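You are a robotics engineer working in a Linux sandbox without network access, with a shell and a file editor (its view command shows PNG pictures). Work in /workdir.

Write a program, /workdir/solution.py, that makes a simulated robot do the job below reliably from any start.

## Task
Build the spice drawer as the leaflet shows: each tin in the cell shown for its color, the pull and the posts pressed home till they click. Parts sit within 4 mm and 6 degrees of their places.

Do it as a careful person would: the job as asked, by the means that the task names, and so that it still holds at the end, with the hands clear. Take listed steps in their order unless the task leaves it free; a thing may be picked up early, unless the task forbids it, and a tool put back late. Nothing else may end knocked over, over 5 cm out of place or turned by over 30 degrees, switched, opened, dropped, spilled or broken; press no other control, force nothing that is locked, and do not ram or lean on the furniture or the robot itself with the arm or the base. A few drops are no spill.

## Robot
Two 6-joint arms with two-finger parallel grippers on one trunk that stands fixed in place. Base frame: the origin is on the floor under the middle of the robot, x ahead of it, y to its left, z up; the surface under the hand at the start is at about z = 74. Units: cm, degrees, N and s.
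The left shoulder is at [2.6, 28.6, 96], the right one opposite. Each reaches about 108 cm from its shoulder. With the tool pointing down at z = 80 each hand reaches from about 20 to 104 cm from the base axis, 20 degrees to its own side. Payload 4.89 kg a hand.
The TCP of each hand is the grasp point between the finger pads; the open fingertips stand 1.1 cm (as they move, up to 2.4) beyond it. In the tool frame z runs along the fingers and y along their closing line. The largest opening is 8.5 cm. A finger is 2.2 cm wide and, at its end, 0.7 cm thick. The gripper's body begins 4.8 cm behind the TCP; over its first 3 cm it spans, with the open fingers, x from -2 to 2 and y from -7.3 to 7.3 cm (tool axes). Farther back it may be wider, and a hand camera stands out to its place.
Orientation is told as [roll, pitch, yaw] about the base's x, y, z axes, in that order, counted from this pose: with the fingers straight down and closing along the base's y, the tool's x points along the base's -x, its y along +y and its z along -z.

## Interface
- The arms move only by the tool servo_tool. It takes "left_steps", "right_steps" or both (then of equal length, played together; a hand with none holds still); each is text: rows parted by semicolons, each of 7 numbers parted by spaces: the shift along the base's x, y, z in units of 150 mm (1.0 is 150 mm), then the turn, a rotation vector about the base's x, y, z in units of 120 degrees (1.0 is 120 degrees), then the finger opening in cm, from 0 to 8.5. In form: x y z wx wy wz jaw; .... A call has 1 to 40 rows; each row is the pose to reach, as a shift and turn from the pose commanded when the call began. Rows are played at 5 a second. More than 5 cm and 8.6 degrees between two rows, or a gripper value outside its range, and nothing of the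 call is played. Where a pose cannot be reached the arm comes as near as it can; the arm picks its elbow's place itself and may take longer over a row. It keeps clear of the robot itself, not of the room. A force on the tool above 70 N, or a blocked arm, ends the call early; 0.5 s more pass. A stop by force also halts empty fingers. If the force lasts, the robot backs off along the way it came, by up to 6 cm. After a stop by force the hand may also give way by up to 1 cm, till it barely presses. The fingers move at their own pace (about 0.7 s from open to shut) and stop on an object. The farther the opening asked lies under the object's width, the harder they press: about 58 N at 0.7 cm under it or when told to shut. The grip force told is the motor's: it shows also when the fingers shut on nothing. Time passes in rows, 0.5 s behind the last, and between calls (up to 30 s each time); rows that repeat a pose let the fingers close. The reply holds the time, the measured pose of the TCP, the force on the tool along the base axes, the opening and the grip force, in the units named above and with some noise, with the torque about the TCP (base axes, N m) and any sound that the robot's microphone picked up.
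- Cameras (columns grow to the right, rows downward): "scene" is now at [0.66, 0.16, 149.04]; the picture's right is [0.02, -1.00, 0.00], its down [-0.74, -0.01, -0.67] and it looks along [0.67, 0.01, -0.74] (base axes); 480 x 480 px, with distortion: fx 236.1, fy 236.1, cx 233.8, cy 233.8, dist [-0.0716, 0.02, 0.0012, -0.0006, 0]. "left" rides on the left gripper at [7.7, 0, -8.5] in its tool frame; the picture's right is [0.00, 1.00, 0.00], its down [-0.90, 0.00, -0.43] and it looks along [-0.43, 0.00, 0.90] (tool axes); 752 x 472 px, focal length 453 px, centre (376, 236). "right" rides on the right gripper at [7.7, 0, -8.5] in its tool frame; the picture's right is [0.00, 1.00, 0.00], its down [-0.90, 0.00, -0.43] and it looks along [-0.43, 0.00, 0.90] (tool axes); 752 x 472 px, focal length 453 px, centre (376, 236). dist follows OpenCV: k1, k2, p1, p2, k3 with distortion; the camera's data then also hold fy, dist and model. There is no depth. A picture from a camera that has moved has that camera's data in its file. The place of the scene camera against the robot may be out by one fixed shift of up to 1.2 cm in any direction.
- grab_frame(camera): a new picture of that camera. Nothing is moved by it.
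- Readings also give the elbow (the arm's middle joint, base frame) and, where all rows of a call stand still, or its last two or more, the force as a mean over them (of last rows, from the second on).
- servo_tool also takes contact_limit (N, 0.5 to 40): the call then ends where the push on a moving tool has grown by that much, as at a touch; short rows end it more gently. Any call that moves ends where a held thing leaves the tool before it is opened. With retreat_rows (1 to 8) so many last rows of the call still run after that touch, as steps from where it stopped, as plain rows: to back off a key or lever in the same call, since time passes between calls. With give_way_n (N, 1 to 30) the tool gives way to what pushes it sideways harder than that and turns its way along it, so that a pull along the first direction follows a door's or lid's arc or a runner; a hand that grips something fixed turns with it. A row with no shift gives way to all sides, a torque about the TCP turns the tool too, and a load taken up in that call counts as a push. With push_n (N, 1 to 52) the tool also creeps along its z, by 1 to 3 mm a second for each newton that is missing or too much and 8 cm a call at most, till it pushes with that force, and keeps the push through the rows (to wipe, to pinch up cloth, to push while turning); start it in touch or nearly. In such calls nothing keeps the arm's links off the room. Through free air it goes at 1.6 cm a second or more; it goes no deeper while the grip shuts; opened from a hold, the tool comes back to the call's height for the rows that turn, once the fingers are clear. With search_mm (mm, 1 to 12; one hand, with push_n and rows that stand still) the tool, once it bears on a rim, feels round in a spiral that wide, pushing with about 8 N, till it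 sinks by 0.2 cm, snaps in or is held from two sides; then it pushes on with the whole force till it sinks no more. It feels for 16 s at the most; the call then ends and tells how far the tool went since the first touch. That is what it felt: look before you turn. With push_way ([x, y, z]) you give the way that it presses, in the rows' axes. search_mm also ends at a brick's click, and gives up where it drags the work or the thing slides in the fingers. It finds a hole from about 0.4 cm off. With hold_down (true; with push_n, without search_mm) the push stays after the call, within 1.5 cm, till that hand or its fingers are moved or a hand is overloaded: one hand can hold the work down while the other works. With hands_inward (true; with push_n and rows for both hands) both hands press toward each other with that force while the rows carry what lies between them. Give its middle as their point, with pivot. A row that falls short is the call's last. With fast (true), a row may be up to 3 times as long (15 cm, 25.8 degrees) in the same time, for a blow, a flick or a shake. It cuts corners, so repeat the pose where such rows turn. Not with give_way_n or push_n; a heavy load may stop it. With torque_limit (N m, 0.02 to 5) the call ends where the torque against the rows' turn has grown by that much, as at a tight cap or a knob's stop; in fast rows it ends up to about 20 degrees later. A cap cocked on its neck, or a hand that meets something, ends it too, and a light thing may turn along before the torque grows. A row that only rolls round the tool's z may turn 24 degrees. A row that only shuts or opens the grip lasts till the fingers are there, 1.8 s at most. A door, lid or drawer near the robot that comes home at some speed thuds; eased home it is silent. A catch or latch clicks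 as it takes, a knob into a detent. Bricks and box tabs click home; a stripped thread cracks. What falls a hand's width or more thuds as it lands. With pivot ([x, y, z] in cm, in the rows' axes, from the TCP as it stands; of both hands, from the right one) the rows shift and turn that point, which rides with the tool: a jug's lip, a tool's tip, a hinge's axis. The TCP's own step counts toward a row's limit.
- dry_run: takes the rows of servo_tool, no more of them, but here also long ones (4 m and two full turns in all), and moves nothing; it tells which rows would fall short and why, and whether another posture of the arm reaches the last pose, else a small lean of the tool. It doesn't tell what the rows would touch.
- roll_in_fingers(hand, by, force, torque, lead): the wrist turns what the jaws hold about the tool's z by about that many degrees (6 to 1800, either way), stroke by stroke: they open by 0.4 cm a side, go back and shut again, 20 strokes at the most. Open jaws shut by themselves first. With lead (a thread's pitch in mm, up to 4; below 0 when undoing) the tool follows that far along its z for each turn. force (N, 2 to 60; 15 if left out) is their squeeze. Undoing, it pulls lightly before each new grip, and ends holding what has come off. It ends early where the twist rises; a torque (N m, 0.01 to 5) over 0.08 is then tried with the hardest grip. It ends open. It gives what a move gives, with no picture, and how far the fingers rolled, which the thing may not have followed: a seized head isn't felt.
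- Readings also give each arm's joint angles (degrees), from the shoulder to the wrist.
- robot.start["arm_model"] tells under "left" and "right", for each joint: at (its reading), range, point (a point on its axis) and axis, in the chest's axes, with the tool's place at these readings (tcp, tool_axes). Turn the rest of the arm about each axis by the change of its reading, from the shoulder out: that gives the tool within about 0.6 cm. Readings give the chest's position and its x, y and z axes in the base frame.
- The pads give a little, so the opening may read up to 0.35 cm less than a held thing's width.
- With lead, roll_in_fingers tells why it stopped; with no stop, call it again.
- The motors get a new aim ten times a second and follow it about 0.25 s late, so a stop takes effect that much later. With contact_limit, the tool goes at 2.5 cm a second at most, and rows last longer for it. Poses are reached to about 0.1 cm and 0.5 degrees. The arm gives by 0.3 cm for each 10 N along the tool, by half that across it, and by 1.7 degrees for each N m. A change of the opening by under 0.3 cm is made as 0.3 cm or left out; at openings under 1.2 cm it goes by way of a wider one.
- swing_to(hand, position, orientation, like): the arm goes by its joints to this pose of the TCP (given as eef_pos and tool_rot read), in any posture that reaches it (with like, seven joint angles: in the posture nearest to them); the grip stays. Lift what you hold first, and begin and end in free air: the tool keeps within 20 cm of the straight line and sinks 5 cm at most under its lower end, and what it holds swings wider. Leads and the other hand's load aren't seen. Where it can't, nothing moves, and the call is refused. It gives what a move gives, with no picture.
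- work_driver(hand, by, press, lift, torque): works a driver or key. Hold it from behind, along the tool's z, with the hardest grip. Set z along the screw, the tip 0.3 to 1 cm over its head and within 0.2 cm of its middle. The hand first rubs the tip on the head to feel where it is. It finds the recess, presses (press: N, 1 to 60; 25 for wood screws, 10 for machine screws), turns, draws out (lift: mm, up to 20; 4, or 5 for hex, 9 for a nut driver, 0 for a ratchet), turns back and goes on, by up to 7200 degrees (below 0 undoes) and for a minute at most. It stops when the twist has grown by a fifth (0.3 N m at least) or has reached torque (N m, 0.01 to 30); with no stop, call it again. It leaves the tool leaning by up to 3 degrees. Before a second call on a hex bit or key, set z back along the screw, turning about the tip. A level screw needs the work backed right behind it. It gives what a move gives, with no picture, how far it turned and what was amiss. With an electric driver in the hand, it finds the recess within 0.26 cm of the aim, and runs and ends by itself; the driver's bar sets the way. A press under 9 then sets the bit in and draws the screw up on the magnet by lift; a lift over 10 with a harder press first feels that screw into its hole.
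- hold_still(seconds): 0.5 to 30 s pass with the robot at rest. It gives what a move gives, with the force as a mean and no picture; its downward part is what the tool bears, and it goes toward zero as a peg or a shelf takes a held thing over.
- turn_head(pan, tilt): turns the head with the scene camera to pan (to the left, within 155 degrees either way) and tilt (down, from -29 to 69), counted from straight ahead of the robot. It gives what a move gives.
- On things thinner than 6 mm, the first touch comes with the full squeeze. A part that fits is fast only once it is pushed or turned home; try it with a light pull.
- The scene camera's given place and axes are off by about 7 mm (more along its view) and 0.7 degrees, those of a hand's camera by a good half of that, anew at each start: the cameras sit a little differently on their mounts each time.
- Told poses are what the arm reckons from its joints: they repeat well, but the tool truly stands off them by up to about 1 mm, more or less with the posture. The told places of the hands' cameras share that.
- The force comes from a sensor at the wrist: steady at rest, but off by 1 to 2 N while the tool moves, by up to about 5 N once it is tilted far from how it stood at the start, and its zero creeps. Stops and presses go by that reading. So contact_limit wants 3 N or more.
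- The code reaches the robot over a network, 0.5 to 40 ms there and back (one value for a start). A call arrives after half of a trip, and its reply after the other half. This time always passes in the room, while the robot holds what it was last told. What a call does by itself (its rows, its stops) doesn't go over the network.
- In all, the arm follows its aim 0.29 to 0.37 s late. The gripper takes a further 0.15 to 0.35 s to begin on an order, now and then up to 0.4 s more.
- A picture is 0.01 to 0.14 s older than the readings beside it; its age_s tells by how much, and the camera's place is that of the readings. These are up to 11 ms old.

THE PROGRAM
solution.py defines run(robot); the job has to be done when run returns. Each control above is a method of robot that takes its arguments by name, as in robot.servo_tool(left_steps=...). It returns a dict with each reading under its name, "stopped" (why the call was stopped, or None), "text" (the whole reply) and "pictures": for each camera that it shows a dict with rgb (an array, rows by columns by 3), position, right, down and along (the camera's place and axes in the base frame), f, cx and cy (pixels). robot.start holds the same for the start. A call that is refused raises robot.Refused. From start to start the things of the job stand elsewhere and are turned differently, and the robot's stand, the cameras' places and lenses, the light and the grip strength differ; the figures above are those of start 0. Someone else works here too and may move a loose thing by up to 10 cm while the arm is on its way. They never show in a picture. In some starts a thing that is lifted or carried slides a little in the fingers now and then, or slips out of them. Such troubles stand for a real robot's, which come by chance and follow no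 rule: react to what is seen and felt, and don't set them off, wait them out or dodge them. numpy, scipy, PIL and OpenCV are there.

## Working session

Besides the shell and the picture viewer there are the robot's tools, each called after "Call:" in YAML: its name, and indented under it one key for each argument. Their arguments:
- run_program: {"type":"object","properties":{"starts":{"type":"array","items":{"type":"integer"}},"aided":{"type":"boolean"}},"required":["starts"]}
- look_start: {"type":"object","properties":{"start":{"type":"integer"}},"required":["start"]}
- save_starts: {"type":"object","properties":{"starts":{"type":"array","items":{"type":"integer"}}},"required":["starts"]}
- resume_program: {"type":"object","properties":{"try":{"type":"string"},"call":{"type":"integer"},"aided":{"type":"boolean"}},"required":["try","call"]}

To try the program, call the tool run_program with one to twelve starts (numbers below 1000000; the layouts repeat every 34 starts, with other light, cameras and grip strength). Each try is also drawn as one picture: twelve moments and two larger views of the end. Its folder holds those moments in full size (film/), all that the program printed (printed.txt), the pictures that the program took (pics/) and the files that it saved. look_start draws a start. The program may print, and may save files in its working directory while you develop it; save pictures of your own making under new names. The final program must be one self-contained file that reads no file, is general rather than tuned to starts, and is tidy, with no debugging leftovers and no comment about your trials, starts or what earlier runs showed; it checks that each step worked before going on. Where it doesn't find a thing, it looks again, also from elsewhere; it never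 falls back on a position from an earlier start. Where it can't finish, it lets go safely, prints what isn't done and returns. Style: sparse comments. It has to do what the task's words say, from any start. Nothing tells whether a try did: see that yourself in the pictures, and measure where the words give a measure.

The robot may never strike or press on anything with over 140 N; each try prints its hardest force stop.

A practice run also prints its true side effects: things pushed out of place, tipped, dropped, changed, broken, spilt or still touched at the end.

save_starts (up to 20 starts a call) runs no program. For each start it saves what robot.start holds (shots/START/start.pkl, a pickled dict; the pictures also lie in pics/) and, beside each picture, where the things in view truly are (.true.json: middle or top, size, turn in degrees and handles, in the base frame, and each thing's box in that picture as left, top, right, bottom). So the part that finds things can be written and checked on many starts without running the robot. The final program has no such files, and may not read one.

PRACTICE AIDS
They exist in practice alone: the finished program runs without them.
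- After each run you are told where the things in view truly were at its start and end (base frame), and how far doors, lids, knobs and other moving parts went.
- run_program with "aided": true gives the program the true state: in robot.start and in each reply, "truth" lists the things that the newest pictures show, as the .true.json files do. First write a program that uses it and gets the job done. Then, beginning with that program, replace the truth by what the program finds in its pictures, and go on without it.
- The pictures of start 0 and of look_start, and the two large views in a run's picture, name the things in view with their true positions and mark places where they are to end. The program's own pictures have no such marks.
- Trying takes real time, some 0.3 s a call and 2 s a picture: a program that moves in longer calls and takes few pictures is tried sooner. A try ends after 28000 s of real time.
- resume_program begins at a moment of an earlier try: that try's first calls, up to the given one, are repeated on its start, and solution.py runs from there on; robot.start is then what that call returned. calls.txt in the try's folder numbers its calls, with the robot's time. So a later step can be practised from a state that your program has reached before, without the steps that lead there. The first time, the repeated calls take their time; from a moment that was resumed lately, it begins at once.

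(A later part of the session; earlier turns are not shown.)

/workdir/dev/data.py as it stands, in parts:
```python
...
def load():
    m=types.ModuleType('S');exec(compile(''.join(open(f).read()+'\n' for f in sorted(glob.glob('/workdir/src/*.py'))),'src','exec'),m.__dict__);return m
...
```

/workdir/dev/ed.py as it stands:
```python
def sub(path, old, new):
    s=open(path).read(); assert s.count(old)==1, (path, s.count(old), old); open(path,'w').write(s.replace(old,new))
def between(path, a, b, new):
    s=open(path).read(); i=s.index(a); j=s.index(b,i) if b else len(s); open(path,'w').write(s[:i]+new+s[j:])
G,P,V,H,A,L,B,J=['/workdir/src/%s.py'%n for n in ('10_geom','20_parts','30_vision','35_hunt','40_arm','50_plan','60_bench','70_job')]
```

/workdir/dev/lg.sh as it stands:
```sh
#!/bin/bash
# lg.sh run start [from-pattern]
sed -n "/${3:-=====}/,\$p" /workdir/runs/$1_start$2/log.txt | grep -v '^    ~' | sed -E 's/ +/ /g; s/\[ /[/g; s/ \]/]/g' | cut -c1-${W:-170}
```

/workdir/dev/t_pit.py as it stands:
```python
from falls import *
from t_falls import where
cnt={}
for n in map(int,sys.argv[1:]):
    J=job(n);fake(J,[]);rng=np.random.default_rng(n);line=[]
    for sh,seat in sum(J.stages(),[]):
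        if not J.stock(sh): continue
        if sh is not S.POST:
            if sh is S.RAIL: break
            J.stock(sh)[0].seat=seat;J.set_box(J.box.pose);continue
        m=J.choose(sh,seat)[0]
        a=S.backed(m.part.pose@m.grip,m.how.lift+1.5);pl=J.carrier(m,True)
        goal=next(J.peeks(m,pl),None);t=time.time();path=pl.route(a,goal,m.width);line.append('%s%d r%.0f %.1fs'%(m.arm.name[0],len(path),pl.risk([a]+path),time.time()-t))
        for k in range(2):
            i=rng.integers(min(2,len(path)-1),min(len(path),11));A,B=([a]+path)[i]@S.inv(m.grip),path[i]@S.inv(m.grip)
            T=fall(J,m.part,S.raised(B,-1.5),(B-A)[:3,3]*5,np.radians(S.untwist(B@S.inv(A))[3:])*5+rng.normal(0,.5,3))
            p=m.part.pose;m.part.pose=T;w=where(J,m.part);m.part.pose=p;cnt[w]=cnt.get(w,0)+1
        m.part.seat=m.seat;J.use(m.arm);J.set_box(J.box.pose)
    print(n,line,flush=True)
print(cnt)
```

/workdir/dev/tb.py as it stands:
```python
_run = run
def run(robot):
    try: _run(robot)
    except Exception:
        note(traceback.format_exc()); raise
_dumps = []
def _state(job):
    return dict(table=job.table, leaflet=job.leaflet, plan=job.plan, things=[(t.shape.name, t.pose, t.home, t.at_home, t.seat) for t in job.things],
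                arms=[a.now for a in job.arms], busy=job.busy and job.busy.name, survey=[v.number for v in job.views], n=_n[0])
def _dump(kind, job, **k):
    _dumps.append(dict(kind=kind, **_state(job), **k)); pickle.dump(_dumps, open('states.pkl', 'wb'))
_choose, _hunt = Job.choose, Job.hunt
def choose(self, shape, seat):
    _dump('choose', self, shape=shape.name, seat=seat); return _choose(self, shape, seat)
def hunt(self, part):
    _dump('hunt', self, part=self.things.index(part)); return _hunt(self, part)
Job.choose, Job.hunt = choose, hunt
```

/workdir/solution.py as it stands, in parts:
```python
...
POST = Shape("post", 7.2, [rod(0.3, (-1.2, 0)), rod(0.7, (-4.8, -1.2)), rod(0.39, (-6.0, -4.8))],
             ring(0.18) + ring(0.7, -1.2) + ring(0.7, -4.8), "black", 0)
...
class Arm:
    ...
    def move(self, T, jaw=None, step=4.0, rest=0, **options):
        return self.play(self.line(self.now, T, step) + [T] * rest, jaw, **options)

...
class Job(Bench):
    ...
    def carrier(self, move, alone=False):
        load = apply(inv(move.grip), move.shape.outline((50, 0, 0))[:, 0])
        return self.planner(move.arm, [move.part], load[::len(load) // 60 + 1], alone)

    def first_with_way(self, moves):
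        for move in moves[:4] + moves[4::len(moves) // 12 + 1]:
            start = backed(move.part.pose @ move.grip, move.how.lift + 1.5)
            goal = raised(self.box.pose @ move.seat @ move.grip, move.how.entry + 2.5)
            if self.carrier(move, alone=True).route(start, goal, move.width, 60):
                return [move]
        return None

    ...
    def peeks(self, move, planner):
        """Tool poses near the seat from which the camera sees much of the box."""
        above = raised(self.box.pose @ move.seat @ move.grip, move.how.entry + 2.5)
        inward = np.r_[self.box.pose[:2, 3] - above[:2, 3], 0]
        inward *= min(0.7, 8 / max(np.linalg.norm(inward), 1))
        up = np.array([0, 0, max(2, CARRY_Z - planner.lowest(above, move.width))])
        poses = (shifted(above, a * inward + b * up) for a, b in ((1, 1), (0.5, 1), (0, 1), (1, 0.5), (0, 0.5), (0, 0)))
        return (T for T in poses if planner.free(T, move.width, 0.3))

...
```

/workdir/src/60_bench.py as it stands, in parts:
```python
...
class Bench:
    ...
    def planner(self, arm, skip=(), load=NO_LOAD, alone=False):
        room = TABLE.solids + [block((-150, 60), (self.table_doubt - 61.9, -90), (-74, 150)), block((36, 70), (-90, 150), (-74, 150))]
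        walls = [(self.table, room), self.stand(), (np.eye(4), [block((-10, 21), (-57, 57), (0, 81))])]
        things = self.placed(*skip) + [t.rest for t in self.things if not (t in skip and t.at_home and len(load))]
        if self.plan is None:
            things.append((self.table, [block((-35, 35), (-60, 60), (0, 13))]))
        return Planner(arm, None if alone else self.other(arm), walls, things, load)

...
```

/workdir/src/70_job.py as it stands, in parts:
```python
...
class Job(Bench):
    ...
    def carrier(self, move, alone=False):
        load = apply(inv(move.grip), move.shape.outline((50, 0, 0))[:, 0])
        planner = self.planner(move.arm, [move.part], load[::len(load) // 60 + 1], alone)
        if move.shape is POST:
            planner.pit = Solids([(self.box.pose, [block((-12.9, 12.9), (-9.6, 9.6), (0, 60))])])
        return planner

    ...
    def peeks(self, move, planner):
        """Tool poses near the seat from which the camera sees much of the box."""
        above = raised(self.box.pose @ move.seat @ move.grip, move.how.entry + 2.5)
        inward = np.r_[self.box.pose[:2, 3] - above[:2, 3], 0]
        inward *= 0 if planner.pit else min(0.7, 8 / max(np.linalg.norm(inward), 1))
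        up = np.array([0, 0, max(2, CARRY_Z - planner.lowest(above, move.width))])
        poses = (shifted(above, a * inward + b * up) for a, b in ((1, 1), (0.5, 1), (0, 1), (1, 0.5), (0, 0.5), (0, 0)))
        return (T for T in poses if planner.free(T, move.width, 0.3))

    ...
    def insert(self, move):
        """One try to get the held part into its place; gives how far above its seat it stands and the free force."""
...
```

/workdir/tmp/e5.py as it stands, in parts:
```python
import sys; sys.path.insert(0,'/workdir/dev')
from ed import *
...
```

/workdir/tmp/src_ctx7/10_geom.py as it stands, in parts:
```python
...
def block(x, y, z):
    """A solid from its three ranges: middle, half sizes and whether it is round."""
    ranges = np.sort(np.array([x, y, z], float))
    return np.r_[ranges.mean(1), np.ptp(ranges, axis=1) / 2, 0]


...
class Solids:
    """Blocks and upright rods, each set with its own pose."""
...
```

```bash
cd /workdir && cat > tmp/e6.py <<'EOF'
import sys; sys.path.insert(0,'/workdir/dev')
from ed import *
sub(J,'''            planner.pit = Solids([(self.box.pose, [block((-12.9, 12.9), (-9.6, 9.6), (0, 60))])])
''','''            planner.pit = Solids([(self.box.pose, [block((-12.9, 12.9), (-9.6, 9.6), (0, 60))]),
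                                  (self.table, [block((-99, -27), (-99, 99), (0, 60))])])
''')
EOF
python3 tmp/e6.py; cd dev; (python3 t_pit.py $(seq 0 2 20) > ../tmp/a.txt 2>&1 & python3 t_pit.py $(seq 1 2 21) > ../tmp/b.txt 2>&1; wait); tail -n 5 ../tmp/a.txt ../tmp/b.txt; W=150 ./lg.sh 017 33 "===== post" | grep -A12 TROUBLE | head -30; awk '{print $2,$3}' ../tmp/f0.txt | grep post | sort | uniq -c
```

```text
==> ../tmp/a.txt <==
14 ['r15 r33 0.0s', 'r9 r9 0.0s', 'r11 r31 0.0s', 'r6 r7 0.0s']
16 ['r16 r34 0.1s', 'r11 r10 0.0s', 'r11 r17 0.0s', 'r6 r6 0.0s']
18 ['r13 r35 0.0s', 'r10 r13 0.0s', 'r12 r19 0.0s', 'r7 r7 0.0s']
20 ['r15 r34 0.1s', 'r11 r12 0.0s', 'r13 r14 0.0s', 'r8 r7 0.0s']
{'onbox': 4, 'floor': 6, 'cell': 26, 'table': 52}

==> ../tmp/b.txt <==
15 ['r15 r34 0.0s', 'r9 r11 0.0s', 'r11 r26 0.0s', 'r5 r6 0.0s']
17 ['r15 r35 0.1s', 'r10 r14 0.0s', 'r10 r14 0.0s', 'r5 r5 0.0s']
19 ['r21 r21 0.1s', 'r9 r13 0.0s', 'r14 r9 0.0s', 'r5 r7 0.0s']
21 ['r11 r10 0.0s', 'r8 r6 0.0s', 'r11 r29 0.0s', 'r10 r27 0.0s']
{'table': 59, 'floor': 2, 'cell': 27}
TROUBLE the post slipped out of the fingers
chose post right 1.4 grip [0. 0. -0.9] [15. -0. 0.] put [85.87 -0.02 -0.02] 2.8 0
sight post #414 q 0.14 n 47 col 0.01 [0.26 0.05 0.]
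TROUBLE the post is not where it was
chose post right 1.3 grip [0. 0. -0.9] [15. -0. 0.] put [85.87 -0.02 -0.02] 2.8 0
sight post #434 q 0.13 n 47 col 0.01 [-0.99 1.15 0.]
TROUBLE the post is not where it was
chose post right 1.3 grip [0. 0. -0.9] [15. -0. 0.] put [85.87 -0.02 -0.02] 2.8 0
sight post #454 q 0.13 n 47 col 0.01 [0.28 -0.11 0.]
TROUBLE the post is not where it was
Stopped: the post is not where it was. Not fitted: post, post, post, post, rail, rail.
     57 post cell
      2 post floor
      5 post onbox
     72 post table
```

```bash
cd /workdir && grep -hE "^(DROP|found|FAILED)" runs/018*/log.txt runs/019*/log.txt | sed -E 's/ +/ /g' | cut -c1-110
```

```text
DROP long divider 2 [90.47 10.77 80. ] [74.43 7.72 91.41] ['heard: thud']
DROP short divider 3 [72.37 42.81 80. ] [65.58 30.61 97.35] []
DROP pull 2 [91.77 31.31 75.85] [86.33 28.39 92.08] ['heard: thud']
DROP blue tin 3 [ 72.82 -19.74 81.8 ] [70.56 -7.08 95.22] ['heard: thud']
DROP yellow tin 3 [ 60.52 -23.54 81.8 ] [62.85 -5.74 95.84] ['heard: thud, thud, thud']
DROP post 2 [ 83.48 -31.08 81.2 ] [ 76.61 -19.14 93.09] ['heard: thud']
DROP post 1 [ 83.68 -26.88 81.2 ] [ 77. -21.82 93.05] []
DROP rail 2 [ 79.66 -39.32 76.6 ] [ 70.89 -25.82 91.48] []
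DROP long divider 3 [85.37 -1.96 80. ] [63.76 1.02 92.9 ] []
DROP short divider 3 [65.36 41.31 80. ] [60.89 25.87 97.43] []
DROP pull 3 [93.37 42.51 75.85] [87.89 37.2 91.98] ['heard: thud']
DROP blue tin 4 [ 66.89 -49.17 81.8 ] [ 66.64 -26.75 95.78] ['heard: thud']
DROP yellow tin 3 [ 59.27 -25.53 81.8 ] [ 59.9 -10.07 95.84] ['heard: thud']
DROP post 4 [ 85.33 -30.77 81.2 ] [ 73.38 -12.88 93.16] ['heard: thud']
DROP post 3 [ 85.5 -26.54 81.2 ] [ 70.96 -18.22 93.11] ['heard: thud']
DROP rail 4 [ 73.98 -40.99 76.6 ] [ 64.14 -25.4 91.97] []
DROP long divider 3 [90.65 1.24 80. ] [69.96 7.37 92.74] []
DROP short divider 4 [72.28 32.99 80. ] [67.7 15.69 97.39] ['heard: thud']
DROP pull 3 [93.67 44.98 75.85] [87.62 37.44 92.31] ['heard: thud']
DROP blue tin 1 [ 74.93 -18.37 81.8 ] [73.13 -9.84 95.88] ['heard: thud']
DROP yellow tin 2 [ 80.01 -49.29 81.8 ] [ 76.71 -36.24 95.79] ['heard: thud']
DROP post 1 [ 87.26 -34.16 81.2 ] [ 83.58 -26.44 93.07] ['heard: thud']
DROP post 3 [ 87.21 -29.93 81.2 ] [ 74.47 -17.87 93.12] ['heard: thud']
DROP rail 4 [ 70.8 -31.41 76.6 ] [ 64.84 -12.23 92. ] ['heard: thud']
DROP long divider 1 [89.62 -5.19 80. ] [78.36 -2.68 90.52] []
DROP short divider 1 [71.62 35.01 80. ] [76.68 32.62 97.52] []
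DROP pull 2 [92.97 25.54 75.85] [86.95 23.07 92.23] ['heard: thud']
DROP blue tin 1 [ 69.6 -30.71 81.8 ] [ 69.8 -22.19 95.89] ['heard: thud']
DROP yellow tin 1 [ 84.71 -45.66 81.8 ] [ 80.95 -37.76 95.93] []
DROP post 1 [ 80.55 -32.33 81.2 ] [ 76.92 -24.22 93.02] ['heard: thud']
DROP post 3 [ 81.23 -28.2 81.2 ] [ 68.87 -17.95 93.04] ['heard: thud']
DROP rail 4 [ 66.9 -42.62 76.6 ] [ 61.43 -26.27 92. ] []
DROP long divider 3 [87.13 -5.36 80. ] [66.61 -4.41 93.01] []
DROP short divider 3 [73.94 37.88 80. ] [66.69 24.17 97.44] ['heard: thud']
DROP pull 2 [92.64 42.36 75.85] [87.54 35.79 91.9 ] ['heard: thud']
DROP blue tin 4 [ 79.76 -54.3 81.8 ] [ 74.79 -31.69 95.74] []
DROP yellow tin 3 [ 53.19 -26.52 81.8 ] [ 61.56 -11.74 95.85] ['heard: thud, thud, thud']
DROP post 1 [ 84.76 -36.62 81.2 ] [ 79.98 -28.92 93.08] []
DROP post 2 [ 84.88 -32.47 81.2 ] [ 74.3 -25.38 93.09] ['heard: thud']
DROP rail 4 [ 71.89 -45.88 76.6 ] [ 63.75 -25.27 92.2 ] []
DROP long divider 1 [89.73 3.71 80. ] [77.95 4.32 90.56] []
DROP short divider 2 [69.07 41.26 80. ] [63.71 33.39 97.3 ] []
DROP pull 4 [88.98 39.34 75.85] [84.04 34.62 92.03] ['heard: thud']
DROP blue tin 1 [ 69.62 -27.95 81.8 ] [ 69.67 -18.94 95.86] []
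DROP yellow tin 3 [ 92.3 -23.05 81.8 ] [ 79.13 -12.38 95.88] ['heard: thud']
DROP post 2 [ 83.94 -31.2 81.2 ] [ 77.61 -19.7 93.08] []
DROP post 4 [ 83.37 -27.02 81.2 ] [ 66.39 -12.66 93.12] ['heard: thud']
DROP rail 4 [ 71.31 -36.76 76.6 ] [ 63.37 -16.15 92.04] []
found front [68.36 17.98 80. ] [-174.72 0. 0. ]
DROP pull 3 [86.5 26.67 91.34]
found pull [100.81 31.27 74.92] [ 37.51 0. 180. ]
DROP blue tin 5 [70.04 -0.27 95.86]
found blue tin [ 69.23 -23.48 76.8 ] [ 21.47 90. -180. ]
found blue tin [ 69.2 -23.48 76.8 ] [ 21.58 90. 180. ]
found blue tin [ 69.19 -23.49 76.8 ] [ 21.41 90. 180. ]
found blue tin [ 69.2 -23.49 76.8 ] [ 21.46 90. 180. ]
found blue tin [ 69.21 -23.47 76.8 ] [ 21.47 90. 180. ]
FAILED blue tin no arm can bring the blue tin to its place
DROP post 3 [ 77.7 -19.45 93.17]
found post [ 87.05 -44.51 75.75] [-108.41 90. 180. ]
DROP post 5 [68.32 -6.07 93.14]
found post [ 87.06 -44.46 75.75] [70.75 90. -0. ]
FAILED post the post was not found
DROP post 6 [75.27 4.2 93.09]
found post [76.19 15.22 76.1 ] [ 6.85 80.28 -180. ]
found post [ 86.97 -44.44 76.03] [-108.29 90. 0. ]
found post [ 88.78 -47.03 75.24] [ 159.71 72.15 -180. ]
found post [ 87.02 -44.43 75.95] [72.55 90. 0. ]
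found post [ 87.06 -44.46 75.71] [70.21 90. 0. ]
FAILED post no arm can bring the post to its place
DROP rail 6 [ 73.47 -15.5 91.16]
found rail [ 78.28 -43.27 76.1 ] [-18.47 -0. 0. ]
FAILED rail no arm can bring the rail to its place
DROP long divider 6 [66.01 0.93 93.32]
found long divider [65.36 0.68 80.54] [ 90.72 0. -90. ]
DROP short divider 4 [62.13 25.71 97.42]
found short divider [66.06 29.3 75.81] [ 8.5 0.03 -51.94]
found short divider [66.04 29.38 75.67] [ 8.49 0.03 -55.27]
found short divider [66.02 29.38 75.67] [ 8.5 -0. -55.19]
found short divider [66.04 29.37 75.68] [ 8.54 -0.01 -55.34]
found short divider [66.03 29.38 75.67] [ 8.53 -0.04 -55.3 ]
found short divider [66.01 29.38 75.65] [ 8.49 -0.02 -55.33]
FAILED short divider no arm can bring the short divider to its place
DROP long divider 3 [75.66 4.97 92.32]
found long divider [84.01 1.36 77.37] [ 85.39 0. 179.97]
found long divider [84.22 1.36 76.83] [ 85.33 0.52 170.11]
found long divider [85.56 1.28 76.46] [ 85.3 0.25 -35.65]
found long divider [85.24 1.34 76.78] [-94.65 -0.11 26.09]
found long divider [85.4 1.3 76.57] [ 85.47 -0.17 153.31]
found long divider [85.25 1.32 76.8 ] [-94.75 -0.3 26.44]
FAILED long divider no arm can bring the long divider to its place
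DROP long divider 2 [86.91 4.19 93.33]
found long divider [90.25 4.24 77.3 ] [98.28 -0. -0.03]
found short divider [77.87 34.31 77.25] [ 1.84 0. 180. ]
DROP long divider 5 [71.34 -0.05 93.1 ]
found long divider [67. 0.49 77.3 ] [-91.97 0. 0. ]
DROP short divider 6 [73.7 15.34 97.38]
found short divider [71.91 27.84 74.3 ] [-171.72 -0. -90. ]
found short divider [71.88 27.85 74.3 ] [-171.71 0. -90. ]
found short divider [71.87 27.84 74.3 ] [-171.7 0. -90. ]
found short divider [71.89 27.84 74.3 ] [-171.71 0. -90. ]
found short divider [71.88 27.84 74.3 ] [-171.72 0. -90. ]
found short divider [71.88 27.85 74.3 ] [-171.72 0. -90. ]
FAILED short divider no arm can bring the short divider to its place
DROP long divider 6 [68.6 4.41 93.17]
found long divider [71.33 2.56 78.03] [ 91.69 12.62 -89.63]
DROP short divider 2 [64.23 37.88 97.48]
found short divider [68.58 41.58 77.32] [ 167.72 0. -180. ]
found short divider [69.23 10.89 80.99] [-177.96 11.27 179.63]
DROP pull 6 [83.03 31.32 91.69]
found pull [100.55 26.93 78.95] [-174.49 -78.66 -127. ]
found pull [100.68 26.87 78.65] [ 6.54 78.53 132.79]
found pull [100.09 27.68 79.89] [ -61.59 76.99 -116.01]
found pull [99.89 26.88 79.93] [-16.52 80.17 -70.3 ]
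found pull [100.25 26.77 78.95] [-11.16 78.5 -68.95]
FAILED pull the fingers missed the pull
DROP blue tin 2 [ 69.56 -19.59 95.82]
found blue tin [ 74.43 -24.37 76.8 ] [-165.45 90. -180. ]
DROP yellow tin 4 [76.79 -6.67 93.59]
found yellow tin [ 96.63 -16.13 76.8 ] [-114.78 90. -180. ]
DROP post 3 [ 78.08 -19.05 93.14]
found post [ 84.59 -34.29 76.04] [ 103.82 50.27 -180. ]
found post [ 84.58 -34.3 76.05] [ 103.9 49.93 -180. ]
found post [ 84.58 -34.3 76.09] [ 103.85 49.84 -180. ]
found post [ 84.57 -34.3 76.08] [ 103.7 50.15 -180. ]
found post [ 84.58 -34.29 76.1 ] [ 103.95 49.72 -180. ]
found post [ 84.59 -34.3 76.08] [ 103.79 50.1 -180. ]
FAILED post no arm can bring the post to its place
DROP rail 5 [ 66.62 -17.54 90.98]
found rail [ 71.26 -30.47 74.5 ] [153.79 0. 0. ]
DROP rail 5 [ 69.27 -22.46 90.96]
found rail [ 71.04 -28.85 75.81] [-166.38 6.14 0.49]
```

```bash
cd /workdir/dev && sed -i 's/for k in range(2):/for k in range(5):/' t_pit.py && sed 's/^cnt={}/cnt={};S.Planner.risk=lambda s,x:0/' t_pit.py > t_pit0.py && (python3 t_pit.py $(seq 0 1 21) > ../tmp/a.txt 2>&1 & python3 t_pit0.py $(seq 0 1 21) > ../tmp/b.txt 2>&1; wait); tail -n 1 ../tmp/a.txt ../tmp/b.txt
```

```text
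==> ../tmp/a.txt <==
{'onbox': 16, 'floor': 19, 'cell': 114, 'table': 291}

==> ../tmp/b.txt <==
{'cell': 111, 'table': 300, 'onbox': 13, 'floor': 16}
```

```bash
cd /workdir && cp tmp/src_ctx7/50_plan.py src/50_plan.py && cat > tmp/e7.py <<'EOF'
import sys; sys.path.insert(0,'/workdir/dev')
from ed import *
between(J,'''        planner = self.planner(move.arm, [move.part], load[::len''','''
    def first_with_way''','''        return self.planner(move.arm, [move.part], load[::len(load) // 60 + 1], alone)
''')
sub(J,'0 if planner.pit else min','0 if move.shape is POST else min')
sub(J,'''"""Tool poses near the seat from which the camera sees much of the box."""''','''"""Tool poses near the seat that show much of the box; a post is kept off the cells, which it could be lost in."""''')
EOF
python3 tmp/e7.py; ./build.sh dev/trace.py dev/tb.py && python3 -m pyflakes solution.py 2>/dev/null | head; python3 -c "import solution" ; cd dev && python3 t_plan.py 4 12 7; rm -f ../log.txt log.txt
```

```text
4 lR15/0(4) bR20(4) 7s
12  7s
7 lL15/0(4) pu:? bR30(5) [draw r 1.8 inf>3.1] 8s
```

Call:
run_program:
  starts: [46,41,52,53,54,56,58,59,61,62,64,66]

```text
start 46: the program ran to its end; ended at 930 s after 544 calls; force stops 0; side effects: none; picture: runs/021_start46/film.png
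truly, at the start (base frame, cm): spice drawer box middle [69.9, 4.3, 77.1], turned -90.0 degrees; long divider middle [86.6, 5.0, 77.3], turned -82.0 degrees; long divider middle [90.1, 5.6, 77.3], turned -82.0 degrees; short divider middle [69.4, 44.4, 77.3], turned 29.0 degrees; short divider middle [71.2, 41.0, 77.3], turned 29.0 degrees; short divider middle [73.1, 37.7, 77.3], turned 29.0 degrees; slotted drawer front middle [72.0, 26.6, 80.6], turned -84.0 degrees; paprika tin middle [69.7, -18.1, 77.9], turned -151.0 degrees; basil tin middle [66.1, -49.2, 77.9], turned -42.0 degrees; curry tin middle [60.2, -22.3, 77.9], turned 165.0 degrees; salt tin middle [69.3, -27.9, 77.9], turned -94.0 degrees; gallery rail middle [76.0, -36.8, 76.1], turned -1.0 degrees; gallery rail middle [75.9, -41.0, 76.1], turned -1.0 degrees; edge pull middle [93.1, 45.4, 74.9], turned 35.0 degrees; rail post middle [84.6, -17.9, 78.1], turned -92.0 degrees; rail post middle [84.4, -22.1, 78.1], turned -92.0 degrees
truly, at the end (base frame, cm): spice drawer box middle [69.9, 4.3, 77.1], turned -89.0 degrees; long divider middle [66.6, 3.7, 77.5], turned -89.0 degrees; long divider middle [73.2, 3.8, 77.5], turned -89.0 degrees; short divider middle [69.9, 10.3, 77.5], turned 0.0 degrees; short divider middle [69.9, 3.7, 77.5], turned 1.0 degrees; short divider middle [70.0, -2.9, 77.5], turned 0.0 degrees; slotted drawer front middle [69.8, 19.3, 80.2], turned -89.0 degrees; paprika tin middle [69.9, 13.7, 78.7], turned -151.0 degrees; basil tin middle [76.3, 7.1, 78.7], turned -41.0 degrees; curry tin middle [63.4, 0.3, 78.7], turned 165.0 degrees; salt tin middle [70.0, -6.2, 78.7], turned -94.0 degrees; gallery rail middle [80.3, 3.8, 84.3], turned 90.0 degrees; gallery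 rail middle [59.6, 3.6, 84.3], turned -89.0 degrees; edge pull middle [69.8, 20.1, 85.2], turned -89.0 degrees; rail post middle [80.4, -7.2, 81.9], turned -89.0 degrees; rail post middle [80.2, 14.8, 81.9], turned -89.0 degrees
The spice drawer is built.

start 41: the program ran to its end; ended at 777 s after 468 calls; force stops 0; side effects: none; picture: runs/021_start41/film.png
truly, at the start (base frame, cm): spice drawer box middle [69.9, 5.2, 77.1], turned -88.0 degrees; long divider middle [88.7, 9.6, 77.3], turned -89.0 degrees; long divider middle [92.3, 9.7, 77.3], turned -89.0 degrees; short divider middle [82.7, 44.2, 77.3], turned -18.0 degrees; short divider middle [81.6, 40.6, 77.3], turned -18.0 degrees; short divider middle [80.4, 37.0, 77.3], turned -18.0 degrees; slotted drawer front middle [73.4, 25.3, 80.6], turned -88.0 degrees; paprika tin middle [69.3, -19.5, 77.9], turned 53.0 degrees; basil tin middle [94.2, -27.8, 77.9], turned 29.0 degrees; curry tin middle [59.9, -20.2, 77.9], turned -48.0 degrees; salt tin middle [81.1, -50.2, 77.9], turned 0.0 degrees; gallery rail middle [74.0, -36.7, 76.1], turned 0.0 degrees; gallery rail middle [74.0, -40.9, 76.1], turned 0.0 degrees; edge pull middle [101.7, 37.5, 74.9], turned 104.0 degrees; rail post middle [83.5, -18.2, 78.1], turned -90.0 degrees; rail post middle [83.5, -22.4, 78.1], turned -90.0 degrees
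truly, at the end (base frame, cm): spice drawer box middle [69.9, 5.2, 77.1], turned -88.0 degrees; long divider middle [66.6, 4.5, 77.5], turned -88.0 degrees; long divider middle [73.2, 4.8, 77.5], turned -88.0 degrees; short divider middle [69.7, 11.3, 77.5], turned 2.0 degrees; short divider middle [69.9, 4.7, 77.5], turned 2.0 degrees; short divider middle [70.1, -1.9, 77.5], turned 2.0 degrees; slotted drawer front middle [69.3, 20.1, 80.2], turned -88.0 degrees; paprika tin middle [69.5, 14.6, 78.7], turned 54.0 degrees; basil tin middle [76.3, 8.4, 78.7], turned 30.0 degrees; curry tin middle [63.3, 1.2, 78.7], turned -47.0 degrees; salt tin middle [70.3, -5.1, 78.7], turned 2.0 degrees; gallery rail middle [59.4, 4.3, 84.3], turned -88.0 degrees; gallery rail middle [80.3, 5.1, 84.3], turned 92.0 degrees; edge pull middle [69.2, 20.9, 85.2], turned -88.0 degrees; rail post middle [79.9, 16.1, 81.9], turned -87.0 degrees; rail post middle [59.9, -6.7, 81.9], turned -84.0 degrees
The spice drawer is built.

start 52: the program ran to its end; ended at 809 s after 486 calls; force stops 0; side effects: none; picture: runs/021_start52/film.png
truly, at the start (base frame, cm): spice drawer box middle [73.0, -0.9, 77.1], turned -92.0 degrees; long divider middle [91.3, -4.2, 77.3], turned -107.0 degrees; long divider middle [94.7, -5.3, 77.3], turned -107.0 degrees; short divider middle [73.5, 39.0, 77.3], turned 25.0 degrees; short divider middle [75.1, 35.6, 77.3], turned 25.0 degrees; short divider middle [76.7, 32.2, 77.3], turned 25.0 degrees; slotted drawer front middle [81.1, 19.8, 80.6], turned -85.0 degrees; paprika tin middle [67.9, -36.9, 77.9], turned -148.0 degrees; basil tin middle [76.7, -22.1, 77.9], turned -99.0 degrees; curry tin middle [66.5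, -25.1, 77.9], turned -89.0 degrees; salt tin middle [77.1, -33.3, 77.9], turned -58.0 degrees; gallery rail middle [86.1, -43.3, 76.1], turned 15.0 degrees; gallery rail middle [87.2, -47.4, 76.1], turned 15.0 degrees; edge pull middle [91.9, 46.1, 74.9], turned -170.0 degrees; rail post middle [85.8, -23.4, 78.1], turned -69.0 degrees; rail post middle [87.4, -27.3, 78.1], turned -69.0 degrees
truly, at the end (base frame, cm): spice drawer box middle [73.0, -0.9, 77.1], turned -92.0 degrees; long divider middle [69.7, -1.3, 77.5], turned -92.0 degrees; long divider middle [76.2, -1.5, 77.5], turned -92.0 degrees; short divider middle [72.7, -8.0, 77.5], turned -2.0 degrees; short divider middle [73.2, 5.1, 77.5], turned -2.0 degrees; short divider middle [73.0, -1.4, 77.5], turned -2.0 degrees; slotted drawer front middle [73.5, 14.1, 80.2], turned -92.0 degrees; paprika tin middle [73.4, 8.4, 78.7], turned -150.0 degrees; basil tin middle [79.6, 1.8, 78.7], turned -100.0 degrees; curry tin middle [66.4, -4.5, 78.7], turned -90.0 degrees; salt tin middle [72.7, -11.2, 78.7], turned -60.0 degrees; gallery rail middle [62.6, -1.0, 84.3], turned 88.0 degrees; gallery rail middle [83.4, -1.8, 84.3], turned -92.0 degrees; edge pull middle [73.5, 14.8, 85.2], turned -92.0 degrees; rail post middle [83.0, -12.8, 81.9], turned -63.0 degrees; rail post middle [83.7, 9.2, 81.9], turned -62.0 degrees
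The spice drawer is built.

start 53: the program ran to its end; ended at 857 s after 519 calls; force stops 0; side effects: none; picture: runs/021_start53/film.png
truly, at the start (base frame, cm): spice drawer box middle [53.3, -42.9, 77.1], turned -136.0 degrees; long divider middle [66.8, -54.3, 77.3], turned -142.0 degrees; long divider middle [69.0, -57.1, 77.3], turned -142.0 degrees; short divider middle [85.5, -15.8, 77.3], turned -16.0 degrees; short divider middle [84.5, -19.4, 77.3], turned -16.0 degrees; short divider middle [83.4, -23.1, 77.3], turned -16.0 degrees; slotted drawer front middle [70.5, -27.3, 80.6], turned -125.0 degrees; paprika tin middle [26.5, -60.8, 77.9], turned -165.0 degrees; basil tin middle [23.5, -85.3, 77.9], turned 95.0 degrees; curry tin middle [35.3, -55.9, 77.9], turned -131.0 degrees; salt tin middle [57.1, -82.3, 77.9], turned -145.0 degrees; gallery rail middle [33.2, -78.3, 76.1], turned -44.0 degrees; gallery rail middle [30.3, -81.3, 76.1], turned -44.0 degrees; edge pull middle [97.2, -39.3, 74.9], turned 167.0 degrees; rail post middle [47.0, -63.8, 78.1], turned -115.0 degrees; rail post middle [45.2, -67.6, 78.1], turned -115.0 degrees
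truly, at the end (base frame, cm): spice drawer box middle [53.3, -42.9, 77.1], turned -136.0 degrees; long divider middle [50.7, -40.9, 77.5], turned -136.0 degrees; long divider middle [55.3, -45.6, 77.5], turned -136.0 degrees; short divider middle [48.2, -47.8, 77.5], turned -46.0 degrees; short divider middle [53.0, -43.3, 77.5], turned -46.0 degrees; short divider middle [57.7, -38.7, 77.5], turned -46.0 degrees; slotted drawer front middle [64.1, -32.5, 80.2], turned -136.0 degrees; paprika tin middle [60.1, -36.4, 78.7], turned -164.0 degrees; basil tin middle [59.9, -45.7, 78.7], turned 96.0 degrees; curry tin middle [46.0, -40.8, 78.7], turned -131.0 degrees; salt tin middle [45.9, -50.2, 78.7], turned -143.0 degrees; gallery rail middle [45.8, -35.8, 84.3], turned 44.0 degrees; gallery rail middle [60.2, -50.7, 84.3], turned 44.0 degrees; edge pull middle [64.7, -32.0, 85.2], turned -136.0 degrees; rail post middle [52.3, -58.4, 81.9], turned -120.0 degrees; rail post middle [68.1, -43.1, 81.9], turned -121.0 degrees
The spice drawer is built.

start 54: the program ran to its end; ended at 958 s after 544 calls; force stops 0; side effects: none; picture: runs/021_start54/film.png
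truly, at the start (base frame, cm): spice drawer box middle [72.0, -3.2, 77.1], turned -89.0 degrees; long divider middle [89.6, 0.5, 77.3], turned -93.0 degrees; long divider middle [93.2, 0.3, 77.3], turned -93.0 degrees; short divider middle [72.8, 39.4, 77.3], turned 25.0 degrees; short divider middle [74.5, 35.9, 77.3], turned 25.0 degrees; short divider middle [76.1, 32.5, 77.3], turned 25.0 degrees; slotted drawer front middle [77.7, 19.7, 80.6], turned -98.0 degrees; paprika tin middle [71.2, -44.9, 77.9], turned -102.0 degrees; basil tin middle [79.3, -26.9, 77.9], turned -94.0 degrees; curry tin middle [67.0, -25.3, 77.9], turned -89.0 degrees; salt tin middle [67.6, -34.3, 77.9], turned 142.0 degrees; gallery rail middle [91.7, -42.5, 76.1], turned -5.0 degrees; gallery rail middle [91.4, -46.7, 76.1], turned -5.0 degrees; edge pull middle [94.8, 45.0, 74.9], turned 68.0 degrees; rail post middle [93.4, -21.1, 78.1], turned -82.0 degrees; rail post middle [94.0, -25.3, 78.1], turned -82.0 degrees
truly, at the end (base frame, cm): spice drawer box middle [72.1, -3.2, 77.1], turned -89.0 degrees; long divider middle [68.8, -3.7, 77.5], turned -89.0 degrees; long divider middle [75.4, -3.6, 77.5], turned -89.0 degrees; short divider middle [72.2, -10.3, 77.5], turned 1.0 degrees; short divider middle [72.0, -3.7, 77.5], turned 1.0 degrees; short divider middle [72.0, 2.9, 77.5], turned 1.0 degrees; slotted drawer front middle [71.8, 11.8, 80.2], turned -89.0 degrees; paprika tin middle [71.8, 6.2, 78.7], turned -101.0 degrees; basil tin middle [78.6, -0.2, 78.7], turned -93.0 degrees; curry tin middle [65.6, -7.0, 78.7], turned -88.0 degrees; salt tin middle [72.2, -13.6, 78.7], turned 143.0 degrees; gallery rail middle [82.5, -3.5, 84.3], turned 91.0 degrees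; gallery rail middle [61.7, -3.8, 84.3], turned -89.0 degrees; edge pull middle [71.8, 12.6, 85.2], turned -89.0 degrees; rail post middle [82.7, -14.5, 81.9], turned -74.0 degrees; rail post middle [82.3, 7.5, 81.9], turned -89.0 degrees
The spice drawer is built.

start 56: the program ran to its end; ended at 807 s after 506 calls; force stops 0; side effects: none; picture: runs/021_start56/film.png
truly, at the start (base frame, cm): spice drawer box middle [68.6, -1.0, 77.1], turned 97.0 degrees; long divider middle [85.9, 2.4, 77.3], turned -87.0 degrees; long divider middle [89.5, 2.6, 77.3], turned -87.0 degrees; short divider middle [68.1, 37.4, 77.3], turned -7.0 degrees; short divider middle [67.6, 33.6, 77.3], turned -7.0 degrees; short divider middle [67.1, 29.9, 77.3], turned -7.0 degrees; slotted drawer front middle [72.3, 21.3, 80.6], turned -88.0 degrees; paprika tin middle [67.1, -34.8, 77.9], turned -62.0 degrees; basil tin middle [74.5, -23.6, 77.9], turned 14.0 degrees; curry tin middle [58.2, -22.5, 77.9], turned 91.0 degrees; salt tin middle [96.7, -28.4, 77.9], turned -121.0 degrees; gallery rail middle [69.1, -46.3, 76.1], turned 4.0 degrees; gallery rail middle [69.4, -50.5, 76.1], turned 4.0 degrees; edge pull middle [76.3, 45.8, 74.9], turned 101.0 degrees; rail post middle [85.6, -24.8, 78.1], turned -96.0 degrees; rail post middle [85.2, -29.0, 78.1], turned -96.0 degrees
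truly, at the end (base frame, cm): spice drawer box middle [68.6, -1.0, 77.1], turned 97.0 degrees; long divider middle [71.9, -0.1, 77.5], turned -83.0 degrees; long divider middle [65.3, -0.9, 77.5], turned -83.0 degrees; short divider middle [69.4, -7.0, 77.5], turned 7.0 degrees; short divider middle [68.6, -0.5, 77.5], turned 7.0 degrees; short divider middle [67.8, 6.1, 77.5], turned 7.0 degrees; slotted drawer front middle [70.4, -15.8, 80.2], turned 97.0 degrees; paprika tin middle [69.8, -10.3, 78.7], turned -55.0 degrees; basil tin middle [62.5, -4.6, 78.7], turned 21.0 degrees; curry tin middle [74.8, 3.6, 78.7], turned 98.0 degrees; salt tin middle [67.5, 9.3, 78.7], turned -114.0 degrees; gallery rail middle [78.9, 0.7, 84.3], turned 97.0 degrees; gallery rail middle [58.3, -1.7, 84.3], turned -83.0 degrees; edge pull middle [70.5, -16.5, 85.2], turned 97.0 degrees; rail post middle [57.0, 9.2, 81.9], turned -98.0 degrees; rail post middle [59.6, -12.6, 81.9], turned -98.0 degrees
The spice drawer is built.

start 58: the program ran to its end; ended at 781 s after 476 calls; force stops 0; side effects: none; picture: runs/021_start58/film.png
truly, at the start (base frame, cm): spice drawer box middle [68.8, -1.8, 77.1], turned 2.0 degrees; long divider middle [88.5, 6.6, 77.3], turned -94.0 degrees; long divider middle [92.1, 6.3, 77.3], turned -94.0 degrees; short divider middle [68.8, 42.8, 77.3], turned 5.0 degrees; short divider middle [69.1, 39.0, 77.3], turned 5.0 degrees; short divider middle [69.5, 35.2, 77.3], turned 5.0 degrees; slotted drawer front middle [80.2, 26.8, 80.6], turned -87.0 degrees; paprika tin middle [56.8, -36.6, 77.9], turned -134.0 degrees; basil tin middle [73.4, -20.4, 77.9], turned -99.0 degrees; curry tin middle [63.8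, -20.2, 77.9], turned -87.0 degrees; salt tin middle [67.5, -28.8, 77.9], turned 111.0 degrees; gallery rail middle [81.0, -40.4, 76.1], turned 18.0 degrees; gallery rail middle [82.3, -44.4, 76.1], turned 18.0 degrees; edge pull middle [88.4, 37.3, 74.9], turned 142.0 degrees; rail post middle [81.1, -18.4, 78.1], turned -73.0 degrees; rail post middle [82.4, -22.4, 78.1], turned -73.0 degrees
truly, at the end (base frame, cm): spice drawer box middle [68.8, -1.8, 77.1], turned 2.0 degrees; long divider middle [69.4, -5.1, 77.5], turned -178.0 degrees; long divider middle [69.2, 1.5, 77.5], turned -178.0 degrees; short divider middle [69.3, -1.8, 77.5], turned 92.0 degrees; short divider middle [75.9, -1.6, 77.5], turned 92.0 degrees; short divider middle [62.7, -2.0, 77.5], turned 92.0 degrees; slotted drawer front middle [53.8, -2.2, 80.2], turned 2.0 degrees; paprika tin middle [59.4, -2.1, 78.7], turned -132.0 degrees; basil tin middle [65.8, 4.7, 78.7], turned -97.0 degrees; curry tin middle [72.9, -8.3, 78.7], turned -85.0 degrees; salt tin middle [79.2, -1.5, 78.7], turned 112.0 degrees; gallery rail middle [69.6, -12.2, 84.3], turned 2.0 degrees; gallery rail middle [69.0, 8.6, 84.3], turned -178.0 degrees; edge pull middle [53.1, -2.3, 85.2], turned 2.0 degrees; rail post middle [80.0, 8.9, 81.9], turned -73.0 degrees; rail post middle [58.0, 8.3, 81.9], turned -72.0 degrees
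The spice drawer is built.

start 59: the program ran to its end; ended at 157 s after 47 calls; force stops 0; side effects: none; picture: runs/021_start59/film.png
truly, at the start (base frame, cm): spice drawer box middle [69.9, 6.4, 77.1], turned -90.0 degrees; long divider middle [90.6, -3.1, 77.3], turned -88.0 degrees; long divider middle [94.2, -3.0, 77.3], turned -88.0 degrees; short divider middle [73.7, 44.1, 77.3], turned -7.0 degrees; short divider middle [73.2, 40.4, 77.3], turned -7.0 degrees; short divider middle [72.8, 36.6, 77.3], turned -7.0 degrees; slotted drawer front middle [72.3, 25.9, 80.6], turned -88.0 degrees; paprika tin middle [64.0, -28.8, 77.9], turned 79.0 degrees; basil tin middle [82.8, -50.0, 77.9], turned -71.0 degrees; curry tin middle [65.8, -19.0, 77.9], turned 83.0 degrees; salt tin middle [90.1, -35.5, 77.9], turned -148.0 degrees; gallery rail middle [69.6, -37.3, 76.1], turned -6.0 degrees; gallery rail middle [69.2, -41.4, 76.1], turned -6.0 degrees; edge pull middle [90.8, 29.6, 74.9], turned -162.0 degrees; rail post middle [81.4, -16.8, 78.1], turned -100.0 degrees; rail post middle [80.6, -21.0, 78.1], turned -100.0 degrees
truly, at the end (base frame, cm): spice drawer box middle [69.9, 6.4, 77.1], turned -90.0 degrees; long divider middle [90.6, -3.1, 77.3], turned -88.0 degrees; long divider middle [94.2, -3.0, 77.3], turned -88.0 degrees; short divider middle [73.7, 44.1, 77.3], turned -7.0 degrees; short divider middle [73.2, 40.4, 77.3], turned -7.0 degrees; short divider middle [72.8, 36.6, 77.3], turned -7.0 degrees; slotted drawer front middle [72.3, 25.9, 80.6], turned -88.0 degrees; paprika tin middle [64.0, -28.8, 77.9], turned 79.0 degrees; basil tin middle [82.8, -50.0, 77.9], turned -71.0 degrees; curry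 tin middle [65.8, -19.0, 77.9], turned 83.0 degrees; salt tin middle [90.1, -35.5, 77.9], turned -148.0 degrees; gallery rail middle [69.6, -37.3, 76.1], turned -6.0 degrees; gallery rail middle [69.2, -41.4, 76.1], turned -6.0 degrees; edge pull middle [90.8, 29.6, 74.9], turned -162.0 degrees; rail post middle [81.4, -16.8, 78.1], turned -100.0 degrees; rail post middle [80.6, -21.0, 78.1], turned -100.0 degrees
Stopped: the leaflet could not be read. Not fitted: front, blue tin, yellow tin, green tin, red tin, short divider, short divider, short divider, long divider, long divider, post, post, post, post, rail, rail, pull.

start 61: the program ran to its end; ended at 804 s after 478 calls; force stops 0; side effects: none; picture: runs/021_start61/film.png
truly, at the start (base frame, cm): spice drawer box middle [71.9, 4.4, 77.1], turned 89.0 degrees; long divider middle [87.9, 2.1, 77.3], turned -90.0 degrees; long divider middle [91.5, 2.0, 77.3], turned -90.0 degrees; short divider middle [71.5, 44.4, 77.3], turned -18.0 degrees; short divider middle [70.3, 40.8, 77.3], turned -18.0 degrees; short divider middle [69.1, 37.2, 77.3], turned -18.0 degrees; slotted drawer front middle [77.0, 25.8, 80.6], turned -88.0 degrees; paprika tin middle [60.5, -29.5, 77.9], turned -9.0 degrees; basil tin middle [68.7, -17.8, 77.9], turned 119.0 degrees; curry tin middle [59.3, -18.6, 77.9], turned -114.0 degrees; salt tin middle [77.2, -28.9, 77.9], turned -68.0 degrees; gallery rail middle [72.3, -38.2, 76.1], turned 12.0 degrees; gallery rail middle [73.2, -42.3, 76.1], turned 12.0 degrees; edge pull middle [92.8, 43.0, 74.9], turned -87.0 degrees; rail post middle [90.4, -17.1, 78.1], turned -114.0 degrees; rail post middle [88.7, -20.9, 78.1], turned -114.0 degrees
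truly, at the end (base frame, cm): spice drawer box middle [71.9, 4.4, 77.1], turned 89.0 degrees; long divider middle [75.2, 4.8, 77.5], turned -91.0 degrees; long divider middle [68.6, 5.0, 77.5], turned -91.0 degrees; short divider middle [71.7, -1.7, 77.5], turned -1.0 degrees; short divider middle [71.9, 4.9, 77.5], turned -1.0 degrees; short divider middle [72.1, 11.5, 77.5], turned -1.0 degrees; slotted drawer front middle [71.6, -10.6, 80.2], turned 89.0 degrees; paprika tin middle [71.7, -5.0, 78.7], turned -10.0 degrees; basil tin middle [65.2, 1.8, 78.7], turned 119.0 degrees; curry tin middle [78.6, 8.1, 78.7], turned -115.0 degrees; salt tin middle [72.2, 14.8, 78.7], turned -69.0 degrees; gallery rail middle [82.3, 4.7, 84.3], turned 88.0 degrees; gallery rail middle [61.5, 5.2, 84.3], turned 89.0 degrees; edge pull middle [71.6, -11.3, 85.2], turned 88.0 degrees; rail post middle [61.8, 16.2, 81.9], turned -105.0 degrees; rail post middle [61.3, -5.8, 81.9], turned -106.0 degrees
The spice drawer is built.

start 62: the program ran to its end; ended at 859 s after 507 calls; force stops 0; side effects: none; picture: runs/021_start62/film.png
truly, at the start (base frame, cm): spice drawer box middle [72.4, -7.9, 77.1], turned -79.0 degrees; long divider middle [92.4, -6.0, 77.3], turned -99.0 degrees; long divider middle [95.9, -6.6, 77.3], turned -99.0 degrees; short divider middle [72.0, 33.0, 77.3], turned 11.0 degrees; short divider middle [72.7, 29.3, 77.3], turned 11.0 degrees; short divider middle [73.5, 25.5, 77.3], turned 11.0 degrees; slotted drawer front middle [78.8, 14.7, 80.6], turned -91.0 degrees; paprika tin middle [78.1, -29.8, 77.9], turned 93.0 degrees; basil tin middle [99.6, -40.9, 77.9], turned 167.0 degrees; curry tin middle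 [66.2, -36.9, 77.9], turned 158.0 degrees; salt tin middle [77.7, -39.7, 77.9], turned -57.0 degrees; gallery rail middle [83.3, -50.6, 76.1], turned 13.0 degrees; gallery rail middle [84.2, -54.6, 76.1], turned 13.0 degrees; edge pull middle [89.1, 34.8, 74.9], turned 173.0 degrees; rail post middle [86.5, -28.6, 78.1], turned -80.0 degrees; rail post middle [87.3, -32.8, 78.1], turned -80.0 degrees
truly, at the end (base frame, cm): spice drawer box middle [72.4, -7.9, 77.1], turned -79.0 degrees; long divider middle [69.2, -9.1, 77.5], turned -79.0 degrees; long divider middle [75.7, -7.8, 77.5], turned -79.0 degrees; short divider middle [71.3, -2.0, 77.5], turned 11.0 degrees; short divider middle [72.4, -8.5, 77.5], turned 11.0 degrees; short divider middle [73.7, -14.9, 77.5], turned 10.0 degrees; slotted drawer front middle [69.6, 6.8, 80.2], turned -79.0 degrees; paprika tin middle [70.7, 1.3, 78.7], turned 88.0 degrees; basil tin middle [78.5, -4.0, 78.7], turned 177.0 degrees; curry tin middle [66.7, -12.9, 78.7], turned 154.0 degrees; salt tin middle [74.4, -18.2, 78.7], turned -61.0 degrees; gallery rail middle [82.7, -6.6, 84.3], turned 101.0 degrees; gallery rail middle [62.3, -10.4, 84.3], turned 101.0 degrees; edge pull middle [69.5, 7.6, 85.2], turned -80.0 degrees
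The spice drawer is built.

start 64: the program ran to its end; ended at 832 s after 510 calls; force stops 0; side effects: none; picture: runs/021_start64/film.png
truly, at the start (base frame, cm): spice drawer box middle [71.9, -1.3, 77.1], turned -89.0 degrees; long divider middle [90.4, -2.4, 77.3], turned -94.0 degrees; long divider middle [93.9, -2.7, 77.3], turned -94.0 degrees; short divider middle [73.2, 40.7, 77.3], turned -9.0 degrees; short divider middle [72.6, 37.0, 77.3], turned -9.0 degrees; short divider middle [72.1, 33.2, 77.3], turned -9.0 degrees; slotted drawer front middle [68.7, 21.4, 80.6], turned -92.0 degrees; paprika tin middle [90.6, -53.4, 77.9], turned -178.0 degrees; basil tin middle [65.0, -34.1, 77.9], turned -100.0 degrees; curry tin middle [58.8, -25.2, 77.9], turned 102.0 degrees; salt tin middle [93.9, -31.8, 77.9], turned -20.0 degrees; gallery rail middle [75.5, -41.3, 76.1], turned 0.0 degrees; gallery rail middle [75.5, -45.5, 76.1], turned 0.0 degrees; edge pull middle [92.0, 36.9, 74.9], turned -84.0 degrees; rail post middle [83.5, -23.2, 78.1], turned -90.0 degrees; rail post middle [83.5, -27.4, 78.1], turned -90.0 degrees
truly, at the end (base frame, cm): spice drawer box middle [71.9, -1.3, 77.1], turned -89.0 degrees; long divider middle [68.6, -1.8, 77.5], turned -89.0 degrees; long divider middle [75.2, -1.8, 77.5], turned -89.0 degrees; short divider middle [71.9, 4.8, 77.5], turned 1.0 degrees; short divider middle [71.9, -1.8, 77.5], turned 1.0 degrees; short divider middle [72.0, -8.5, 77.5], turned 1.0 degrees; slotted drawer front middle [71.7, 13.6, 80.2], turned -89.0 degrees; paprika tin middle [71.8, 8.1, 78.7], turned 32.0 degrees; basil tin middle [78.5, 1.5, 78.7], turned -100.0 degrees; curry tin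 middle [65.4, -5.2, 78.7], turned 101.0 degrees; salt tin middle [72.0, -11.7, 78.7], turned -23.0 degrees; gallery rail middle [61.6, -1.9, 84.3], turned -89.0 degrees; gallery rail middle [82.3, -1.8, 84.3], turned 91.0 degrees; edge pull middle [71.7, 14.3, 85.2], turned -89.0 degrees; rail post middle [82.4, -12.7, 81.9], turned -91.0 degrees; rail post middle [82.2, 9.3, 81.9], turned -90.0 degrees
The spice drawer is built.

start 66: the program ran to its end; ended at 892 s after 570 calls; force stops 0; side effects: none; picture: runs/021_start66/film.png
truly, at the start (base frame, cm): spice drawer box middle [68.7, 4.9, 77.1], turned -90.0 degrees; long divider middle [86.7, -1.3, 77.3], turned -88.0 degrees; long divider middle [90.3, -1.1, 77.3], turned -88.0 degrees; short divider middle [77.0, 44.1, 77.3], turned -19.0 degrees; short divider middle [75.7, 40.5, 77.3], turned -19.0 degrees; short divider middle [74.5, 36.9, 77.3], turned -19.0 degrees; slotted drawer front middle [74.0, 27.2, 80.6], turned -90.0 degrees; paprika tin middle [71.3, -48.0, 77.9], turned -136.0 degrees; basil tin middle [71.9, -23.7, 77.9], turned -84.0 degrees; curry tin middle [63.5, -18.7, 77.9], turned -84.0 degrees; salt tin middle [62.4, -27.8, 77.9], turned -143.0 degrees; gallery rail middle [75.1, -36.1, 76.1], turned -2.0 degrees; gallery rail middle [75.0, -40.3, 76.1], turned -2.0 degrees; edge pull middle [95.7, 29.7, 74.9], turned 148.0 degrees; rail post middle [81.5, -14.4, 78.1], turned -89.0 degrees; rail post middle [81.6, -18.6, 78.1], turned -89.0 degrees
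truly, at the end (base frame, cm): spice drawer box middle [68.6, 4.9, 77.1], turned -90.0 degrees; long divider middle [65.3, 4.4, 77.5], turned -90.0 degrees; long divider middle [71.9, 4.4, 77.5], turned -90.0 degrees; short divider middle [68.6, -2.2, 77.5], turned 0.0 degrees; short divider middle [68.6, 4.4, 77.5], turned 0.0 degrees; short divider middle [68.6, 11.0, 77.5], turned 0.0 degrees; slotted drawer front middle [68.5, 19.9, 80.2], turned -90.0 degrees; paprika tin middle [68.5, 14.4, 78.7], turned 149.0 degrees; basil tin middle [75.2, 7.7, 78.7], turned -78.0 degrees; curry tin middle [75.1, 14.4, 78.7], turned -85.0 degrees; salt tin middle [68.5, -5.5, 78.7], turned -143.0 degrees; gallery rail middle [75.1, -36.1, 76.1], turned -2.0 degrees; gallery rail middle [75.0, -40.3, 76.1], turned -2.0 degrees; edge pull middle [68.5, 20.7, 85.2], turned -90.0 degrees; rail post middle [81.5, -14.4, 78.1], turned -89.0 degrees; rail post middle [79.0, -6.6, 81.9], turned -90.0 degrees
Stopped: no arm can bring the post to its place. Not fitted: post, rail, rail.
```

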